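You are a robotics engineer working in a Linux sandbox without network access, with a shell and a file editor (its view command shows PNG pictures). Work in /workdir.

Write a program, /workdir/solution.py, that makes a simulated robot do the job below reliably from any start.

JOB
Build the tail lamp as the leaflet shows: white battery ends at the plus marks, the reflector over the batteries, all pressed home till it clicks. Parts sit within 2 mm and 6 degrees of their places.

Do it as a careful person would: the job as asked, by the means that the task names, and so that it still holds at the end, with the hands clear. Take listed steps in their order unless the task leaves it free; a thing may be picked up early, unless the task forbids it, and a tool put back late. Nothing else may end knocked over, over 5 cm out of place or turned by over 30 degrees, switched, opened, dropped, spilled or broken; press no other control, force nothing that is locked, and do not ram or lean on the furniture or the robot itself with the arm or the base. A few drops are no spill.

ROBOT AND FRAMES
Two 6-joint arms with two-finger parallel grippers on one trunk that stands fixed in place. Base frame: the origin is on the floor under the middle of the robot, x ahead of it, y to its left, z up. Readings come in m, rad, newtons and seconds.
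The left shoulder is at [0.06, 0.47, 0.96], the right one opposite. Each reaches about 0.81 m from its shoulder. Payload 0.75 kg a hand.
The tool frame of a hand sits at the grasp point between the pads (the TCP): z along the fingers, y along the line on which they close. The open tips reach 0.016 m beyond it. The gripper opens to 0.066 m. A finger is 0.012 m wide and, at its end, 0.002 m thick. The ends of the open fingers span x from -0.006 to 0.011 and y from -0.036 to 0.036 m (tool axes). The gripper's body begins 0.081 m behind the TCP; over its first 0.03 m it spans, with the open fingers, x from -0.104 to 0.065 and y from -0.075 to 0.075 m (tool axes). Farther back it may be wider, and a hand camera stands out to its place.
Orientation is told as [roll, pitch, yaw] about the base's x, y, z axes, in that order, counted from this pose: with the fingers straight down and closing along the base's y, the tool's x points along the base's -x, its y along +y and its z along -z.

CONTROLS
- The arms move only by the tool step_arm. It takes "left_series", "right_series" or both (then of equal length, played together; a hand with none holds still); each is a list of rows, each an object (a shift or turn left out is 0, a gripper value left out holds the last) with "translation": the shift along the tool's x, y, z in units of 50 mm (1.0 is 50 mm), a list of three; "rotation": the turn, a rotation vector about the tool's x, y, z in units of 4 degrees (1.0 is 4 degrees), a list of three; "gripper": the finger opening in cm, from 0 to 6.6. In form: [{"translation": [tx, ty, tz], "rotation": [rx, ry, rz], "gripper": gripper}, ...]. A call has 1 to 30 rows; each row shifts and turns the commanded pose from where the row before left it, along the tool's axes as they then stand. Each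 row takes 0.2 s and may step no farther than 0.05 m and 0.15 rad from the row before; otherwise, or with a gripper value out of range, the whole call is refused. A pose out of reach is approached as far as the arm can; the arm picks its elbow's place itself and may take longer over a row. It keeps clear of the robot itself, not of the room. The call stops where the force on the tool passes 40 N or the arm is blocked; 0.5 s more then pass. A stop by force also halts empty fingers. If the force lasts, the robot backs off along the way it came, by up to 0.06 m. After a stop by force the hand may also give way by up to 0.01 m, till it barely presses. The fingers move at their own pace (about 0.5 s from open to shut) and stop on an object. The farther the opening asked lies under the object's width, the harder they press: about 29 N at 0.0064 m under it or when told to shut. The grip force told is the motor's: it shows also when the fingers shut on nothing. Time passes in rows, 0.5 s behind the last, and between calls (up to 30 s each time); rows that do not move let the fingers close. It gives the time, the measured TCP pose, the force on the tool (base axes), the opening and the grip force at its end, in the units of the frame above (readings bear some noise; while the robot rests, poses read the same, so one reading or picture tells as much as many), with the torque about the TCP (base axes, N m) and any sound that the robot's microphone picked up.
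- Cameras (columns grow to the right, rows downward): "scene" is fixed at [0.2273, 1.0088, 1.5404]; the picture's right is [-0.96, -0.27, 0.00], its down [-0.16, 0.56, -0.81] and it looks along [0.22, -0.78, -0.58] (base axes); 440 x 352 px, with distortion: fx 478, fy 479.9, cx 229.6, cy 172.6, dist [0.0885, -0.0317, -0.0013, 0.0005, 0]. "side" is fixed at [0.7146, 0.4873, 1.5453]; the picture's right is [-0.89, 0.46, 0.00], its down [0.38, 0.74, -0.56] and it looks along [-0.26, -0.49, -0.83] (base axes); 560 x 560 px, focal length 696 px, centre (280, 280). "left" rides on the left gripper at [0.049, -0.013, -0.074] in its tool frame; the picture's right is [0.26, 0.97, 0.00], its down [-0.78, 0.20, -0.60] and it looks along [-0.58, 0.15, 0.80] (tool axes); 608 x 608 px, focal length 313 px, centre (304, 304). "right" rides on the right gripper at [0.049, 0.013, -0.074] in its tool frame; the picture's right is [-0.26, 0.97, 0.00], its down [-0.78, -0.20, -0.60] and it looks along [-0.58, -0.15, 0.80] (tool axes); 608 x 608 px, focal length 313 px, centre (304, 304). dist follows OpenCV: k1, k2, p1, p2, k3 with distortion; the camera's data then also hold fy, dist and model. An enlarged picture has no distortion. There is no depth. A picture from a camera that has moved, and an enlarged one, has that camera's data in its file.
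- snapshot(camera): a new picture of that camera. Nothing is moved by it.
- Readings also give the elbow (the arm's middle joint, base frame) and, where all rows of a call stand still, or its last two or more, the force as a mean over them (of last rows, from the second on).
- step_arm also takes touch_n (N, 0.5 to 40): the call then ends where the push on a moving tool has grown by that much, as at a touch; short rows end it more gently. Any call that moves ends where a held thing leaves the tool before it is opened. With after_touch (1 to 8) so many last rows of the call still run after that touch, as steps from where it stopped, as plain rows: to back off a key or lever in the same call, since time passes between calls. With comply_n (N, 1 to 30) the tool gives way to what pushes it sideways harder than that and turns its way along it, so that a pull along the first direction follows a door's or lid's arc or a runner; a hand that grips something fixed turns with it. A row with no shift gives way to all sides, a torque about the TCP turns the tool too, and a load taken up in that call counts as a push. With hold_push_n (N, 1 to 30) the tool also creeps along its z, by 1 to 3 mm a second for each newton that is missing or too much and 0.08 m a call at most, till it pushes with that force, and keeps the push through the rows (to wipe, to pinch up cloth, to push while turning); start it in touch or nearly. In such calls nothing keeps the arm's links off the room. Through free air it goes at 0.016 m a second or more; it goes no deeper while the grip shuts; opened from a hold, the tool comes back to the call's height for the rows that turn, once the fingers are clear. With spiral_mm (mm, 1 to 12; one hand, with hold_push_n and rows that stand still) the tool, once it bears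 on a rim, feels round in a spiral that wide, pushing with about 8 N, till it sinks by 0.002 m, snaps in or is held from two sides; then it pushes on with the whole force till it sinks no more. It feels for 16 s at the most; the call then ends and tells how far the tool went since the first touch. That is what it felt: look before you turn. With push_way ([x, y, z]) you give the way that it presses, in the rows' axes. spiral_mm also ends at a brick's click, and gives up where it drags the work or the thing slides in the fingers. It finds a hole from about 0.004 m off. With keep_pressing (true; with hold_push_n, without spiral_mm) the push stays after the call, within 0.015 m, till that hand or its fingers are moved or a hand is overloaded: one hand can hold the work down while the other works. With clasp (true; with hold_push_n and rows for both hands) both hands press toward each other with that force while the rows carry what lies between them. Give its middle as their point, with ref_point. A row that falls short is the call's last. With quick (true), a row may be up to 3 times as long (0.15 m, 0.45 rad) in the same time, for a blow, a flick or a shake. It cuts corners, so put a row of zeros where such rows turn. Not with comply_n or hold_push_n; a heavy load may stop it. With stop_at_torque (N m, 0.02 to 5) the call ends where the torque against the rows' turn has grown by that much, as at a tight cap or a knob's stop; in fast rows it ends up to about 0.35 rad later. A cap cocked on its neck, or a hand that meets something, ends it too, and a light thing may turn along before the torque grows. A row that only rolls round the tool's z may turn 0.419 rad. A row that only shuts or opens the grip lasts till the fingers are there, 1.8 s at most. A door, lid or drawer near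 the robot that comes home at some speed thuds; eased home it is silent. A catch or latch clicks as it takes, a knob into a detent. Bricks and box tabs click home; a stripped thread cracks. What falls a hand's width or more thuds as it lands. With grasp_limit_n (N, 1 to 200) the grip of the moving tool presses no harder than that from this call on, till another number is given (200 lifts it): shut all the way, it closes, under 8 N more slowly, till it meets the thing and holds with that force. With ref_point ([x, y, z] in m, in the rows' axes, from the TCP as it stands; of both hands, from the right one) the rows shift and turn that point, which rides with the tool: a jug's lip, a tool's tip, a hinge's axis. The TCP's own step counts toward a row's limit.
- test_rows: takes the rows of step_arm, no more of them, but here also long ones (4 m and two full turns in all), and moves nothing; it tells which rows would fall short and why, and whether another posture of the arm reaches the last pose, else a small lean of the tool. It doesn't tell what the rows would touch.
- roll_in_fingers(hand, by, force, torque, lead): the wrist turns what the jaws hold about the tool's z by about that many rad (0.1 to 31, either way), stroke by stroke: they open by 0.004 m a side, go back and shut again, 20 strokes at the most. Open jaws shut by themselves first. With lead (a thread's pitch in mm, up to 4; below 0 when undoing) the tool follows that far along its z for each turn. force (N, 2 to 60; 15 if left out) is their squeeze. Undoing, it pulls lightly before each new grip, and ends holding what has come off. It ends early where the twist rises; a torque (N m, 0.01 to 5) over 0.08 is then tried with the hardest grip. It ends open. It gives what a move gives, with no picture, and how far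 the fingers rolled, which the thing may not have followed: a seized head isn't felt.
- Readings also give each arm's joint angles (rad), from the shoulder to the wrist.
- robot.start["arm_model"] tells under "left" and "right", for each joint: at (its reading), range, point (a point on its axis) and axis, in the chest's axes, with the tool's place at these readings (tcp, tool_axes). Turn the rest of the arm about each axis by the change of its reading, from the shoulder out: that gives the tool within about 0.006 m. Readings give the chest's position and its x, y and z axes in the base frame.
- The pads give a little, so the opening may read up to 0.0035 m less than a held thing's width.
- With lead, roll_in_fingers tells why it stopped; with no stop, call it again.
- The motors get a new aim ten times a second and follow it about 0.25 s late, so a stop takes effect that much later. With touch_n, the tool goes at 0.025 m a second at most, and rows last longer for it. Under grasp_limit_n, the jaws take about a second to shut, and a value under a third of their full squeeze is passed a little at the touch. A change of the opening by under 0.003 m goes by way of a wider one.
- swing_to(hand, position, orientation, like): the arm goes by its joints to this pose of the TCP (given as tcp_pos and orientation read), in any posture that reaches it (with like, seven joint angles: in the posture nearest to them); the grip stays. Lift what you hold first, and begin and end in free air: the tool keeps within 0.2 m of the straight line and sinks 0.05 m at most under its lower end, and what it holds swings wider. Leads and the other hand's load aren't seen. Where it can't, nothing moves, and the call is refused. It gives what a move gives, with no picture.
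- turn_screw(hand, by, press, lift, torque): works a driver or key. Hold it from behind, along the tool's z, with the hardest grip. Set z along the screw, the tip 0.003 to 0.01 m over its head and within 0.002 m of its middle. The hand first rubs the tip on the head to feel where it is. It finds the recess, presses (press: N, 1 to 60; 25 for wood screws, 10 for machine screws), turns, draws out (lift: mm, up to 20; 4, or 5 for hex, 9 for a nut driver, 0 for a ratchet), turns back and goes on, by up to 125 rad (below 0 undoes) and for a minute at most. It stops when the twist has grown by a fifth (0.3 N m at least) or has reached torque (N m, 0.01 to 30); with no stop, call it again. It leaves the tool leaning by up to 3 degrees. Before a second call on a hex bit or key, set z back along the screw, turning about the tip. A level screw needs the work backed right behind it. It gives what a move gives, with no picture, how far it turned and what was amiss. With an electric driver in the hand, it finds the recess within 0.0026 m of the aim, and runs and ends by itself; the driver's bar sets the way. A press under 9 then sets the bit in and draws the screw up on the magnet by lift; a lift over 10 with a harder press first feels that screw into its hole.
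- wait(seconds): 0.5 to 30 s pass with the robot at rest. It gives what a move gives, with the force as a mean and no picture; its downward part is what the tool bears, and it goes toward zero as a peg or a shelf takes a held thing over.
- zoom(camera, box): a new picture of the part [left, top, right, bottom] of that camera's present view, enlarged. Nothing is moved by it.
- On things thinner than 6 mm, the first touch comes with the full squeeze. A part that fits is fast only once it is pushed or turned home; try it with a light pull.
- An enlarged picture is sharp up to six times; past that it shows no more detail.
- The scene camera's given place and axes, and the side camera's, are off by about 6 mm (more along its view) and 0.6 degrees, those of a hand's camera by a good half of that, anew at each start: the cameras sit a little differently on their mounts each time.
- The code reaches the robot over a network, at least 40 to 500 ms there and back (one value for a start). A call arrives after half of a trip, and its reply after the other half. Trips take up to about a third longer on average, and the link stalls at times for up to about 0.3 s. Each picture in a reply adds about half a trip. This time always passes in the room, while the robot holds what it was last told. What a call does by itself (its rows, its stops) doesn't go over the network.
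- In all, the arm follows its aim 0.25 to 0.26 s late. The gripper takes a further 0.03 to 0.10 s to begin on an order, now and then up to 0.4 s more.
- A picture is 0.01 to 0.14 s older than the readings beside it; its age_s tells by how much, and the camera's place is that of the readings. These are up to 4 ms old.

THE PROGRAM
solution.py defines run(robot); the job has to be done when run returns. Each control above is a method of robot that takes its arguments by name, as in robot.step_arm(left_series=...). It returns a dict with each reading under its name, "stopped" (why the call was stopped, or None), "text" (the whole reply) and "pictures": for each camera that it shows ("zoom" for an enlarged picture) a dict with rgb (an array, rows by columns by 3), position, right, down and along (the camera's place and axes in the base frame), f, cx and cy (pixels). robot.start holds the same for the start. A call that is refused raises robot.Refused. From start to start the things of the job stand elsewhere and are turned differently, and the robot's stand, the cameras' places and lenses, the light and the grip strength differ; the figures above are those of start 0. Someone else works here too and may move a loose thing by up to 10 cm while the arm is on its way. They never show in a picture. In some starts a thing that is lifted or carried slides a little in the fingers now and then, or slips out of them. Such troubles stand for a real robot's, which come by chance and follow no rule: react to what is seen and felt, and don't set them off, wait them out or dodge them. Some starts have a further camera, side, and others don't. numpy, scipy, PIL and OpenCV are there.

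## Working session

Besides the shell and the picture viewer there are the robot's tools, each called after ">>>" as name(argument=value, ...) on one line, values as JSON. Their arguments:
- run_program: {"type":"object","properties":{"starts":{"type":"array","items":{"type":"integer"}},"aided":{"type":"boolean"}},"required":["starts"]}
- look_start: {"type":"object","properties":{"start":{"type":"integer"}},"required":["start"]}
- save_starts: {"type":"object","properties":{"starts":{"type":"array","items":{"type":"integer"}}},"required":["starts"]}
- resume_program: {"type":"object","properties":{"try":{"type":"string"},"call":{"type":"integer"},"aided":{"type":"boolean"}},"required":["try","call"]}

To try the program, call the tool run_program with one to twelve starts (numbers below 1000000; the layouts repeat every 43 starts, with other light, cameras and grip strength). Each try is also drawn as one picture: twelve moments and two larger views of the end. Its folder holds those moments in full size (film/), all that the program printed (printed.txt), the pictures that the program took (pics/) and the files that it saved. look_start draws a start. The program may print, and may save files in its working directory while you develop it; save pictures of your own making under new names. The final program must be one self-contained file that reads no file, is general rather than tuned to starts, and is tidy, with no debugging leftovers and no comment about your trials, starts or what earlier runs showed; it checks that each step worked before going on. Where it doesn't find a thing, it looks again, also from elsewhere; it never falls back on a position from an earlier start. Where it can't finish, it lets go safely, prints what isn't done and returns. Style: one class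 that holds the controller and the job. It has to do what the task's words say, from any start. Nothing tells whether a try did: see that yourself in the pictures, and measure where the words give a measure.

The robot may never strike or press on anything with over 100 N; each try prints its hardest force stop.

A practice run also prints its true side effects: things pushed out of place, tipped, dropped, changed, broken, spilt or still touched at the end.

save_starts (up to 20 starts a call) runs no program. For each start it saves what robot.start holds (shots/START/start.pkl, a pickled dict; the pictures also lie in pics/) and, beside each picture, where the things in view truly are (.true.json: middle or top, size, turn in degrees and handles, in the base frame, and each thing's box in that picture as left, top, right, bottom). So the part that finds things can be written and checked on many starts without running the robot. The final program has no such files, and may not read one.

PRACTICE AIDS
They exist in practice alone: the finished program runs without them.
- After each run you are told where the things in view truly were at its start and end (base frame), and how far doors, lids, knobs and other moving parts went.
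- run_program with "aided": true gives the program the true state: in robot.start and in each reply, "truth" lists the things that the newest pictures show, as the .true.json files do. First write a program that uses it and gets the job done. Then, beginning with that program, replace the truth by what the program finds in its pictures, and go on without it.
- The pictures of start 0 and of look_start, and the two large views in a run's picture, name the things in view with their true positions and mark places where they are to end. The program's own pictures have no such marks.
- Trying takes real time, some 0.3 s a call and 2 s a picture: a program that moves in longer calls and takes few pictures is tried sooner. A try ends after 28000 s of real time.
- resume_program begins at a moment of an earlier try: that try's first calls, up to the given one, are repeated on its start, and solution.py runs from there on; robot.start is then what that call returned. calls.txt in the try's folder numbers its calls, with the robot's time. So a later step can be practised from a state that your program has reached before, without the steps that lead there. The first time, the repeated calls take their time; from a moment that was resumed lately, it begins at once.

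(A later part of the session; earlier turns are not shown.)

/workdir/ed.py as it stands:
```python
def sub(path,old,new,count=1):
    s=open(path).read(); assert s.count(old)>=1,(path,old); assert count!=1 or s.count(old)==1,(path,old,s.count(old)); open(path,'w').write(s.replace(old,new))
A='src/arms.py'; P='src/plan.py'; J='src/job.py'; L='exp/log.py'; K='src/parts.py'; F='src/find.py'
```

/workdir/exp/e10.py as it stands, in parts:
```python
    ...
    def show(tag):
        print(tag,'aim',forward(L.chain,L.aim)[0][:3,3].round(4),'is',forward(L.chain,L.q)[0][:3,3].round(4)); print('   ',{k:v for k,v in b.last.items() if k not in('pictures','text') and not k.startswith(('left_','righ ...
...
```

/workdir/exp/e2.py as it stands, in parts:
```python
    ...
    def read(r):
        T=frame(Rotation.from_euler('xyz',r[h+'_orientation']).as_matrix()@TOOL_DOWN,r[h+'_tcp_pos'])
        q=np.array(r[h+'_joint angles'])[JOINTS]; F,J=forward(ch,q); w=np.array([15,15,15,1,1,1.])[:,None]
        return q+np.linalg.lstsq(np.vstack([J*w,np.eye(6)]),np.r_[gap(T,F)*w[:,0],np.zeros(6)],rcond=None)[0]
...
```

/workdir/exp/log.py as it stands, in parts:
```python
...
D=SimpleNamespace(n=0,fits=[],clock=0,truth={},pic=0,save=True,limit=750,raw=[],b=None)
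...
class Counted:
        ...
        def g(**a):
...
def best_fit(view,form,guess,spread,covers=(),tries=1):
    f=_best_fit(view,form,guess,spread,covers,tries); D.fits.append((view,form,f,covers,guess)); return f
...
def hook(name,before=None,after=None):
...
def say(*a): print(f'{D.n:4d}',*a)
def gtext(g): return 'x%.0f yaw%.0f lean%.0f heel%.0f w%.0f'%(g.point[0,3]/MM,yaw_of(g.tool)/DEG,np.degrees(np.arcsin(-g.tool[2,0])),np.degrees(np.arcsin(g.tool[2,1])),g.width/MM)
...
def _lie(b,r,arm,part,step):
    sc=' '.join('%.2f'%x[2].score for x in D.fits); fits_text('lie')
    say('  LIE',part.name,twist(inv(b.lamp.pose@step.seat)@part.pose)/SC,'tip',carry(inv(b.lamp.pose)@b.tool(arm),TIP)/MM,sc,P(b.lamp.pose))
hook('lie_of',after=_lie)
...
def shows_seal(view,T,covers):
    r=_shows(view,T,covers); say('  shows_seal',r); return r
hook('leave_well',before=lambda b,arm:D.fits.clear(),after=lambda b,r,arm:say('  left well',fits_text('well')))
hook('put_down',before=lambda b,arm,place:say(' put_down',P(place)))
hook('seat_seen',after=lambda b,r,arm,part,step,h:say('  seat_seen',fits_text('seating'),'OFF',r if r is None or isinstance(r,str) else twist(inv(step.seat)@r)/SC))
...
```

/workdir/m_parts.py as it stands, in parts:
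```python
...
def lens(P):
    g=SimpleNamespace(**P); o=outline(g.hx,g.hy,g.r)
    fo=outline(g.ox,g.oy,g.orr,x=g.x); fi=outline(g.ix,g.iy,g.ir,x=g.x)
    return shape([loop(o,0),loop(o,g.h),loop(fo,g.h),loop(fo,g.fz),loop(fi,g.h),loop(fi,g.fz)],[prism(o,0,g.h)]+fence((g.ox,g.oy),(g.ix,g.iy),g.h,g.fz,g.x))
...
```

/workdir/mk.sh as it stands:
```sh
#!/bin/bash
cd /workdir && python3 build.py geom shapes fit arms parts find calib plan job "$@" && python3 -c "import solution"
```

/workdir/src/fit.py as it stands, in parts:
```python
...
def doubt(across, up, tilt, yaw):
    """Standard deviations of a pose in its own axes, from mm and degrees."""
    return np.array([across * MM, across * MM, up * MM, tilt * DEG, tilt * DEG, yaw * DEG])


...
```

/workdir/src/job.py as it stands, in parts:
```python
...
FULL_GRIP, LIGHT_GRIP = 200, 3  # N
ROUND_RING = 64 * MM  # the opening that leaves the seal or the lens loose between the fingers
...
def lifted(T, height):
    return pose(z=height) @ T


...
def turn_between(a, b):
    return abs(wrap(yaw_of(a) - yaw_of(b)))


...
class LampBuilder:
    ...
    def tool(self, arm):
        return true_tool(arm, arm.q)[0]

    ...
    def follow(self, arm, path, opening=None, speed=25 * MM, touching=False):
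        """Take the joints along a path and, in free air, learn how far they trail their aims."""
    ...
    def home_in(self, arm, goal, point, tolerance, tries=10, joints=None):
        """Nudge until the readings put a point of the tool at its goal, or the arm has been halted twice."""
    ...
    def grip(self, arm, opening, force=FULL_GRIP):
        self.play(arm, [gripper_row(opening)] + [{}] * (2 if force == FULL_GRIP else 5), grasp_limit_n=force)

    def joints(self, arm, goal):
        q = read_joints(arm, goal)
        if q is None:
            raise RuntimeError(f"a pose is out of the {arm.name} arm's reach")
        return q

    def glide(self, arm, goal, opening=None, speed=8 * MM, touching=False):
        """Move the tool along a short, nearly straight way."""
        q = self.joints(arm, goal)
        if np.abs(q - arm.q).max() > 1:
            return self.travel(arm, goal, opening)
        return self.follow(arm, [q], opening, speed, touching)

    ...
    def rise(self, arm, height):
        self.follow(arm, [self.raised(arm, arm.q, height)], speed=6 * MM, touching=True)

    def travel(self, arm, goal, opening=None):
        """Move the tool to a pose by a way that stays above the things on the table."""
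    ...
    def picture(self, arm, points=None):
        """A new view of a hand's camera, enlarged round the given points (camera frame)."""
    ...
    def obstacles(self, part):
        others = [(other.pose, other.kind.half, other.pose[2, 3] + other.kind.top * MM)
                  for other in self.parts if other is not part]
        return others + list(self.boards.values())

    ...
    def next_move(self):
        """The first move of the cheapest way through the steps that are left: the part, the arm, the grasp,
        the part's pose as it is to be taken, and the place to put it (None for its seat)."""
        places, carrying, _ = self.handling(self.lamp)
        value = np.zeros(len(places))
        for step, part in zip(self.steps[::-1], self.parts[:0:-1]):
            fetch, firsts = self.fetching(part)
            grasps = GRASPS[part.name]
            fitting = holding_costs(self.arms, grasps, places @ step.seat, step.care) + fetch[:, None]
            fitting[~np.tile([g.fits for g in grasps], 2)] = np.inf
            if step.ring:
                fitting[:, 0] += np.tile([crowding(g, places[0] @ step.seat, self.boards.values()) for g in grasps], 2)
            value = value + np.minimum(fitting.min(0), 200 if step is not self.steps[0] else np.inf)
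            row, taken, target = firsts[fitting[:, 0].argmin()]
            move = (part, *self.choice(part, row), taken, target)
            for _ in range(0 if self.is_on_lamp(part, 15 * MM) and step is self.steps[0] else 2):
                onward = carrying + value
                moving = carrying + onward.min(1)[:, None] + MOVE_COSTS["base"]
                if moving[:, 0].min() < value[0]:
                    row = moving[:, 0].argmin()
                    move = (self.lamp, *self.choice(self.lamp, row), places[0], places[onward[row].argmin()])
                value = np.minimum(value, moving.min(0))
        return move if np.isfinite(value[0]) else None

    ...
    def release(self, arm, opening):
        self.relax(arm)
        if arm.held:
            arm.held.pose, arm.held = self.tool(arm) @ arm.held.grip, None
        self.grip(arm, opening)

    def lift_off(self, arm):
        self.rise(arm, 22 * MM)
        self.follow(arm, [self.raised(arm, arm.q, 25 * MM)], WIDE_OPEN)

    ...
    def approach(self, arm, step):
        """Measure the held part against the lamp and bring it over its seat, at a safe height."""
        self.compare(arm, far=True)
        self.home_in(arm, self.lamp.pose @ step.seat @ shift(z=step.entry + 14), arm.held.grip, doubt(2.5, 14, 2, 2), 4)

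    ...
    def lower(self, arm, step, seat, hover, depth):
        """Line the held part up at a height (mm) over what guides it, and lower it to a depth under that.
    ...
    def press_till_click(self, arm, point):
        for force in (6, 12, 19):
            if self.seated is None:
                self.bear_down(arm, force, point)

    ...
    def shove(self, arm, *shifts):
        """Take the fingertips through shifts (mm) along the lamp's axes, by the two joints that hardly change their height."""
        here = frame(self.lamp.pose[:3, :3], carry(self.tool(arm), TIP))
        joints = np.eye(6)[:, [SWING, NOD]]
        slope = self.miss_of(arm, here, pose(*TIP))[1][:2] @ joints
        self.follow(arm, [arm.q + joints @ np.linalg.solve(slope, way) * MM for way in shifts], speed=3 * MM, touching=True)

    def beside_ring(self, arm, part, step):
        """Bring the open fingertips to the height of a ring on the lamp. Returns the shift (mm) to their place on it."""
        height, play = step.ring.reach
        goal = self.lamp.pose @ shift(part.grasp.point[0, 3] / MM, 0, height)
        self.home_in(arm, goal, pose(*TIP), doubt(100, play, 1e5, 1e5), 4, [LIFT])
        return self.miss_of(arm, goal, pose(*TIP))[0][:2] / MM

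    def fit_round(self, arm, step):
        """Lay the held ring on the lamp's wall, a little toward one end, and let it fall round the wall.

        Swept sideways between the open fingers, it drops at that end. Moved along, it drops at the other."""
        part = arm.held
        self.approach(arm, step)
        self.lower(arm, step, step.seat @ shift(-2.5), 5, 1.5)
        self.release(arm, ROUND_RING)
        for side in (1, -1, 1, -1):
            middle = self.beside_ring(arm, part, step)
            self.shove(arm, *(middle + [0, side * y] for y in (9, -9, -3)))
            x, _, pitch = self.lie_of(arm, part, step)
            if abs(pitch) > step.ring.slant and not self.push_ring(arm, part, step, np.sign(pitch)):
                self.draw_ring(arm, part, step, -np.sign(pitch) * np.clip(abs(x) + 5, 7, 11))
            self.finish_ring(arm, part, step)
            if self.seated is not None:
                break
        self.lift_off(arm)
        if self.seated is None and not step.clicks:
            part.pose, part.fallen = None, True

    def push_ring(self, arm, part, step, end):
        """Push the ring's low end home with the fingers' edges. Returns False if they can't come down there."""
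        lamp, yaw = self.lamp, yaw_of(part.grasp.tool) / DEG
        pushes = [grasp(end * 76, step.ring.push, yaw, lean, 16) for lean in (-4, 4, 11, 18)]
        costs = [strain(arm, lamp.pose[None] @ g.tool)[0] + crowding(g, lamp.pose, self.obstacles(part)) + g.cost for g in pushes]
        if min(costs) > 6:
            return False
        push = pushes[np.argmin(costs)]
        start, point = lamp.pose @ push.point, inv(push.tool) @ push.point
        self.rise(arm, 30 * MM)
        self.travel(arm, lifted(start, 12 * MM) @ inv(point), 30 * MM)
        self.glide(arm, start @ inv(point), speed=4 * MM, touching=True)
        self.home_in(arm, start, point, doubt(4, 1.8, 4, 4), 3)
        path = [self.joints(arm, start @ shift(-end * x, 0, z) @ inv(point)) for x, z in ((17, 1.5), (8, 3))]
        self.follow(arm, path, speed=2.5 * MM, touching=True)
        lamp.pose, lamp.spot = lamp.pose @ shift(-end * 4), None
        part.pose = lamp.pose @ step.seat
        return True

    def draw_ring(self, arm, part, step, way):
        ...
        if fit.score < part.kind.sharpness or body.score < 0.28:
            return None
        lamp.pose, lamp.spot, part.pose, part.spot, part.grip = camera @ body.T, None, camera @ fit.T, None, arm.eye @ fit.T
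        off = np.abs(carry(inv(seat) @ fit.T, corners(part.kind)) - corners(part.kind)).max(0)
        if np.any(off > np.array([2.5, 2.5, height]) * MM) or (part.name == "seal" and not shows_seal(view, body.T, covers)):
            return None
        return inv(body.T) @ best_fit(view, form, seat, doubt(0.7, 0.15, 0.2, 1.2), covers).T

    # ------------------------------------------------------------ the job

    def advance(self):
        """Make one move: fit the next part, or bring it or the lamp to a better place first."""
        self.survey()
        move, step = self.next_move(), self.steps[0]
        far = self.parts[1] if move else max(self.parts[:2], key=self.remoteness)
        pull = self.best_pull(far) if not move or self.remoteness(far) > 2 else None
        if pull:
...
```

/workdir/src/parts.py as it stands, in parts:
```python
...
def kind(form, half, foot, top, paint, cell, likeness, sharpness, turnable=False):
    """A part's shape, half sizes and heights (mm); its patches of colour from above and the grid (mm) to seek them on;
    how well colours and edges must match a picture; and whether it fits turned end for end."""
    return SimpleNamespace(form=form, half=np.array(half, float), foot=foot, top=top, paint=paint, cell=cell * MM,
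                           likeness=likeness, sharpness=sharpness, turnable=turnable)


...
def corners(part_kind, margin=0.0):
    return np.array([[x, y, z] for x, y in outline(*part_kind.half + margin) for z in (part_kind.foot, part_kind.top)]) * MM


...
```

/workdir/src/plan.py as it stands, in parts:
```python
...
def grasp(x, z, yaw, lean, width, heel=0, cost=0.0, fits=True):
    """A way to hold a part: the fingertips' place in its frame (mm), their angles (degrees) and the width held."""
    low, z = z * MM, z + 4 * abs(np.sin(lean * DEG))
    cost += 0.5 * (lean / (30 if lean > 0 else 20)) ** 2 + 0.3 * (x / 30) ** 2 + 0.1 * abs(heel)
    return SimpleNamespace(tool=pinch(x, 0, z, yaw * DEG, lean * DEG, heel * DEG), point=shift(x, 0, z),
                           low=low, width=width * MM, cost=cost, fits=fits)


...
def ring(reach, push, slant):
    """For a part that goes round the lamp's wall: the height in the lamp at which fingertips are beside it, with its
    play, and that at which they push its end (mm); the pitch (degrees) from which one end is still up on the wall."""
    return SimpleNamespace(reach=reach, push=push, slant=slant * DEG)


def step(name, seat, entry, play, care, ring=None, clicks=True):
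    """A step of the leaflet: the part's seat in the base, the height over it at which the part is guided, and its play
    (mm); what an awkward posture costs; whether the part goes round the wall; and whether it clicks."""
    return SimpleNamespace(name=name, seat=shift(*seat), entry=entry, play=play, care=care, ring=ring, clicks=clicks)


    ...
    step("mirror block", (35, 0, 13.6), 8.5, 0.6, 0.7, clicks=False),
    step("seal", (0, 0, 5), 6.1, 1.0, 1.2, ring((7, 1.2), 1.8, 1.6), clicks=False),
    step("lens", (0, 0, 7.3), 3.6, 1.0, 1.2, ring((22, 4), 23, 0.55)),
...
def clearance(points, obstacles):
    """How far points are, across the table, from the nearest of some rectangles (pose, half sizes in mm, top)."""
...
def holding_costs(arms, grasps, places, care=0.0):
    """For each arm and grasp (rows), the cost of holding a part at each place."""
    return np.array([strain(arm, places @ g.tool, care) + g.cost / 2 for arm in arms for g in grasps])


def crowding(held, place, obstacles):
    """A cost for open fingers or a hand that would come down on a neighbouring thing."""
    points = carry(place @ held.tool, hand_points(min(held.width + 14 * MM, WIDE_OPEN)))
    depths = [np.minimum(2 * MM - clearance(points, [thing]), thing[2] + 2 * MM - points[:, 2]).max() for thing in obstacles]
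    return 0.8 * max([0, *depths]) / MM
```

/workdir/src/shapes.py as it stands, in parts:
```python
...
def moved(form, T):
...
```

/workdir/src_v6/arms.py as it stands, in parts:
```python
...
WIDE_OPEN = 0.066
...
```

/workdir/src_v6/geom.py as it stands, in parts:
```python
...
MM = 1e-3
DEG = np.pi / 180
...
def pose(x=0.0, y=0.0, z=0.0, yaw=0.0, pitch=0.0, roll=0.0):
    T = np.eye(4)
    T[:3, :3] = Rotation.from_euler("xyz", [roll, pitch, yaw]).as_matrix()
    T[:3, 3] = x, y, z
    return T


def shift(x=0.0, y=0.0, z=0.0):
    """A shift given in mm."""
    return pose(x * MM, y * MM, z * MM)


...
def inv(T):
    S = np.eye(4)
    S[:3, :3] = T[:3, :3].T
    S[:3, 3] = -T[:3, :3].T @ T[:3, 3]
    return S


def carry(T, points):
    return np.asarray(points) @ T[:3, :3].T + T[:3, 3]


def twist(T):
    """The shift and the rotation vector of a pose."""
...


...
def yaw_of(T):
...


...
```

```bash
cd /workdir && cat > e4.py <<'E'
from ed import *
s=open(J).read()
a=s.index('    def fit_round(self'); b=s.index('    # ------------------------------------------------------------ the job')
s=s[:a]+'''    def fit_round(self, arm, step):
        """Lay the held ring on the lamp's wall, a little toward one end, and let it fall round the wall.

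        Swept sideways between the open fingers, it drops at that end. Moved along, it drops at the other."""
        part, lie = arm.held, None
        self.approach(arm, step)
        back, front = (self.best_push(arm, part, step, end)[0] for end in (-1, 1))
        self.lower(arm, step, step.seat @ shift(1.8 if front + 1.5 < back else -2.5), 5, 1.5)
        self.release(arm, ROUND_RING)
        for side in (1, -1, 1, -1, 1):
            if not (lie and lie.hooked):
                middle = self.beside_ring(arm, part, step)
                self.shove(arm, *(middle + [0, side * y] for y in (9, -9, -3)))
                lie = self.lie_of(arm, part, step)
            if lie.low_end and not self.push_ring(arm, part, step, lie.low_end):
                self.draw_ring(arm, part, step, -lie.low_end * np.clip(abs(lie.along) + 5, 7, 11))
            lie = self.finish_ring(arm, part, step)
            if self.seated is not None:
                break
        self.lift_off(arm)

    def best_push(self, arm, part, step, end):
        """The cost and the pose of the best way to push one end of a ring without turning the hand round."""
        pushes = [g for g in step.ring.pushes if g.point[0, 3] * end > 0 and turn_between(g.tool, part.grasp.tool) < 1]
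        costs = pushing_costs([arm], pushes, self.lamp.pose[None], self.obstacles(self.lamp))[:, 0]
        return costs.min(), pushes[costs.argmin()]

    def push_ring(self, arm, part, step, end):
        """Push the ring's low end home with the fingers' edges. Returns False if they can't come down there."""
        lamp, (cost, push) = self.lamp, self.best_push(arm, part, step, end)
        if not np.isfinite(cost):
            return False
        start, point = lamp.pose @ push.point, inv(push.tool) @ push.point
        self.rise(arm, 30 * MM)
        self.travel(arm, lifted(start, 12 * MM) @ inv(point), 30 * MM)
        self.glide(arm, start @ inv(point), speed=4 * MM, touching=True)
        self.home_in(arm, start, point, doubt(4, 1.8, 4, 4), 3)
        path = [self.joints(arm, start @ shift(-end * x, 0, z) @ inv(point)) for x, z in ((18, 1.2), (8, 3))]
        self.follow(arm, path, speed=2.5 * MM, touching=True)
        lamp.pose, lamp.spot = lamp.pose @ shift(-end * 4), None
        part.pose = lamp.pose @ step.seat
        return True

    def draw_ring(self, arm, part, step, way):
        """Pinch the ring lightly and draw it some way (mm) along the lamp."""
        self.beside_ring(arm, part, step)
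        self.grip(arm, 0, LIGHT_GRIP)
        before = self.tool(arm)
        self.shove(arm, [way, 0])
        part.pose = self.tool(arm) @ inv(before) @ part.pose
        self.lamp.pose = self.lamp.pose @ shift(way / 2)
        self.grip(arm, ROUND_RING)

    def finish_ring(self, arm, part, step):
        """Look from above whether the seal is home. Else come down beside the ring, press a level lens home,
        and return how the ring lay."""
        def beside(more):
            return self.lamp.pose @ shift(z=step.ring.reach[0] + more - part.grasp.point[2, 3] / MM) @ part.grasp.tool

        self.rise(arm, 22 * MM)
        self.travel(arm, beside(30 if step.clicks else 45), WIDE_OPEN)
        if not step.clicks:
            self.seated = self.seat_seen(arm, part, step, 3.5)
            if self.seated is not None:
                return None
        lie = self.lie_of(arm, part, step)
        self.glide(arm, beside(16))
        self.home_in(arm, beside(16), np.eye(4), doubt(2, 3, 2, 2), 3)
        self.glide(arm, beside(0), speed=4 * MM, touching=True)
        if step.clicks:
            lie = self.lie_of(arm, part, step)
            if lie.level:
                self.beside_ring(arm, part, step)
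                self.grip(arm, 0)
                self.press_till_click(arm, inv(self.tool(arm)) @ part.pose)
                self.release(arm, ROUND_RING)
        return lie

    def fit_in(self, arm, step):
        self.travel(arm, self.lamp.pose @ step.seat @ shift(z=step.entry + 14) @ inv(arm.held.grip))
        (self.fit_round if step.ring else self.fit_inside)(arm, step)
        if self.seated is None:
            raise RuntimeError(f"the {step.name} is not down in its place")

    def locate(self, arm, part, step):
        """Measure the lamp and a part at or near its seat. Returns the view and what hides the part, if both show."""
        lamp, camera, covers, form = self.lamp, self.camera(arm), self.covers(arm, False), part.kind.form
        guess, wide = inv(camera) @ lamp.pose, 2 if step.ring else 1
        view = self.picture(arm, carry(guess, corners(lamp.kind, 10)))
        body = best_fit(view, lamp.kind.form, guess, doubt(2.5 + wide, 1.5, 0.8, 2),
                        covers + moved(form, guess @ step.seat).solids, 8 * wide)
        covers, seat = covers + moved(lamp.kind.form, body.T).solids, body.T @ step.seat
        fit = max((best_fit(view, form, seat @ shift(z=z), doubt(wide, 1.5, 1 + wide, 1), covers, 4 * wide)
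                   for z in np.linspace(0, step.entry, 3)), key=merit)
        if fit.score < part.kind.sharpness or body.score < 0.28:
            return None
        lamp.pose, lamp.spot, part.pose, part.spot, part.grip = camera @ body.T, None, camera @ fit.T, None, arm.eye @ fit.T
        return view, covers

    def locate_lens(self, arm, lens):
        """Measure the lens on the lamp and, by the mirror block under it, the lamp. Returns whether the lens shows."""
        lamp, camera, covers = self.lamp, self.camera(arm), self.covers(arm)
        guess = inv(camera) @ lens.pose
        view = self.picture(arm, carry(guess, corners(lens.kind, 12)))
        fit = best_fit(view, lens.kind.form, guess, doubt(5, 2.5, 3, 2.5), covers, 14)
        if fit.score < 0.3:
            return False
        lie = inv(lamp.pose) @ camera @ fit.T
        guess = inv(camera) @ lamp.pose @ pose(*lie[:2, 3], 0, yaw_of(lie))
        body = best_fit(view, self.landmark, guess, doubt(3, 0.3, 0.1, 1), covers + moved(lens.kind.form, fit.T).solids[1:], 10)
        lamp.pose, lamp.spot, lens.pose = camera @ (body.T if body.score > 0.2 else guess), None, camera @ fit.T
        return True

    def lie_of(self, arm, part, step):
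        """Look how a loose ring lies on the lamp: its shift along it (mm), which end is down, and whether that is
        round the wall or the whole ring is level."""
        if not (self.locate_lens(arm, part) if part.name == "lens" else self.locate(arm, part, step)):
            part.pose, part.fallen = None, True
            raise RuntimeError(f"the {part.name} can't be made out on the lamp")
        x, y, height, roll, pitch, _ = twist(inv(self.lamp.pose @ step.seat) @ part.pose)
        end = np.sign(pitch) * (abs(pitch) > step.ring.slant)
        return SimpleNamespace(along=x / MM, low_end=end, hooked=end and abs(y) < 1.3 * MM and abs(roll) < 1.5 * DEG,
                               level=not end and height < (step.entry - 1.2) * MM)

    def seat_seen(self, arm, part, step, height):
        """A part's pose in the lamp, if it is seen in its place with no corner above a height (mm); else None."""
        seen = self.locate(arm, part, step)
        if not seen:
            return None
        (view, covers), body = seen, inv(self.camera(arm)) @ self.lamp.pose
        off = np.abs(carry(inv(self.lamp.pose @ step.seat) @ part.pose, corners(part.kind)) - corners(part.kind)).max(0)
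        if np.any(off > np.array([2.5, 2.5, height]) * MM) or (part.name == "seal" and not shows_seal(view, body, covers)):
            return None
        return inv(body) @ best_fit(view, part.kind.form, body @ step.seat, doubt(0.7, 0.15, 0.2, 1.2), covers).T

'''+s[b:]
open(J,'w').write(s)
sub(J,'''for g in grasps], 2)
            value = value''','''for g in grasps], 2)
                pushing = pushing_costs(self.arms, step.ring.pushes, places, self.obstacles(self.lamp))
                fitting += np.repeat(np.minimum(pushing.reshape(4, -1, len(places)).min(1) / 2, 2.5), len(grasps) // 2, 0)
            value = value''')
sub(P,'''    return SimpleNamespace(reach=reach, push=push, slant=slant * DEG)''','''    pushes = [grasp(end * 76, push, yaw, lean, 16, cost=-2) for yaw in (0, 180) for end in (-1, 1) for lean in (-4, 4, 11, 18)]
    return SimpleNamespace(reach=reach, pushes=pushes, slant=slant * DEG)''')
sub(P,"ring((7, 1.2), 1.8, 1.6)","ring((7, 1.2), 1.2, 1.6)")
sub(P,'''def crowding(held''','''def pushing_costs(arms, pushes, places, obstacles):
    """For each arm and push (rows), the cost of pushing a ring's end with the lamp at each place."""
    high = [thing for thing in obstacles if thing[2] > places[0, 2, 3] + pushes[0].low - 3 * MM]
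    tips = np.array([[(places @ g.point @ shift(y=y))[:, :3, 3] for y in (-18, 0, 18)] for g in pushes])
    free = np.tile(clearance(tips, high).min(1) > 9 * MM, (len(arms), 1))
    return np.where(free, holding_costs(arms, pushes, places), np.inf)


def crowding(held''')
sub(L,"""    say('  LIE',part.name,twist""","""    if part.pose is None: return say('  LIE lost',sc)
    say('  LIE',part.name,twist""")
sub(L,"sc=' '.join('%.2f'%x[2].score for x in D.fits)","sc=' '.join('%.2f'%x[2].score for x in D.fits)+' '+str([k for k in ('hooked','level') if r!='raised' and getattr(r,k)])")
sub(L,"hook('put_down',","hook('best_push',after=lambda b,r,arm,part,step,end:say('   best_push',end,'%.2f'%r[0],gtext(r[1])))\nhook('put_down',")
E
python3 e4.py && ./mk.sh exp/log.py && cat t7.py
```

```text
from sv import *
from job import *
from lay import things
import time
def world(n,rng=None):
    s=pickle.load(open(f'shots/{n}/start.pkl','rb')); b=LampBuilder(SimpleNamespace(start=s))
    th=[t for t in things(n) if t['name'] in NAMES]
    for p in b.parts:
        t=next(t for t in th if NAMES[t['name']]==p.name); th.remove(t)
        p.pose=pose(*t['centre'][:2],.757 if p.name=='battery' else t['foot_top_z'][0],t['yaw']*DEG); p.spot=SimpleNamespace(height=p.pose[2,3]-.74); b.map_round(p)
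    near,left=b.ground[:,0].min(),b.ground[:,1].max(); b.ground=np.vstack([b.ground,[near,left+.14],[near+.178,left+.14]])
    return b
if __name__=='__main__':
  for n in map(int,sys.argv[1:]):
    try: b=world(n)
    except StopIteration: print(n,'incomplete'); continue
    t0=time.time(); out=[]
    for k in range(20):
        if not b.steps: break
        move=b.next_move(); far=b.parts[1] if move else max(b.parts[:2],key=b.remoteness)
        pull=b.best_pull(far) if not move or b.remoteness(far)>2 else None
        if pull:
            out.append(f"PULL {far.name[:4]}:{pull[0].name[0]}{np.degrees(np.arcsin(-pull[1].tool[2,0])):.0f}({inverse(pull[0].chain,far.pose@pull[1].tool)[2]:.2f}){(pull[2]-far.pose)[:2,3]*1000}"); far.pose=pull[2]; continue
        if not move: out.append('NO WAY'); break
        part,arm,g,taken,target=move
        lean=np.degrees(np.arcsin(-g.tool[2,0])); q1=inverse(arm.chain,taken@g.tool)[2]
        dest=target if target is not None else b.lamp.pose@b.steps[0].seat; q2=inverse(arm.chain,dest@g.tool)[2]
        out.append(f"{part.name[:4]}:{arm.name[0]}{lean:.0f}({q1:.2f},{q2:.2f})"+(f">[{dest[0,3]:.2f},{dest[1,3]:.2f},{yaw_of(dest)/DEG:.0f}]" if target is not None else '')+('!' if not g.fits else ''))
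        if target is None: b.steps.pop(0); b.parts.remove(part)
        else: part.pose=target
    print(n,f'{(time.time()-t0)/k:.1f}s',' '.join(out),flush=True)
```

```bash
cd /workdir && ls && cat mk.sh && wc -l src/*.py && time python3 t7.py 0 1 2
```

```text
Tall.pkl
Tb.pkl
Tb2.pkl
an1.py
an2.py
bias.py
build.py
dev.py
e1.py
e2.py
e3.py
e4.py
ed.py
exp
fing.pkl
kerr.py
kin.py
lay.py
lst.py
m_base.py
m_base2.py
m_fing.py
m_fing2.py
m_fing3.py
m_fing4.py
m_parts.py
mk.sh
mont.py
pics
pm.py
reach.py
rect.py
runs
shots
sm.py
solution.py
src
src_v1
src_v2
src_v3
src_v4
src_v5
src_v6
start0
sv.py
t1.py
t10.py
t11.py
t12.py
t13.py
t14.py
t15.py
t16.py
t17.py
t18.py
t19.py
t2.py
t3.py
t4.py
t5.py
t6.py
t7.py
t8.py
t9.py
tab.pkl
v
#!/bin/bash
cd /workdir && python3 build.py geom shapes fit arms parts find calib plan job "$@" && python3 -c "import solution"
   92 src/arms.py
   65 src/calib.py
   99 src/find.py
  137 src/fit.py
   67 src/geom.py
  995 src/job.py
  124 src/parts.py
  137 src/plan.py
  102 src/shapes.py
 1818 total
0 4.1s base:l24(0.99,1.81)>[0.37,0.10,180] batt:l-0(1.04,1.33) batt:l16(0.91,1.65) circ:l-0(1.93,1.57) mirr:r24(1.34,0.96) seal:l-0(1.53,1.47) lens:r32(0.97,1.04)>[0.49,0.04,80]! lens:l16(0.87,1.71) refl:l-0(1.86,1.36)
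1 17.5s base:l16(0.97,1.17)>[0.31,0.04,0] batt:l8(1.07,1.60) batt:r-0(1.40,1.08) circ:l-0(1.53,1.30) PULL mirr:l46(0.98)[-96.59  25.88] mirr:l24(1.02,1.54) seal:l-0(1.09,1.40) lens:r8(1.32,1.01) refl:l-0(1.18,1.46)
2 10.2s batt:l-0(1.07,1.49) batt:l-0(1.00,1.39) circ:l-0(1.71,1.19) mirr:l16(1.07,1.38) seal:l-0(1.21,1.34) lens:l16(0.94,0.94) refl:l-0(1.51,1.45)
real	4m27.642s
user	4m27.028s
sys	0m0.448s
```

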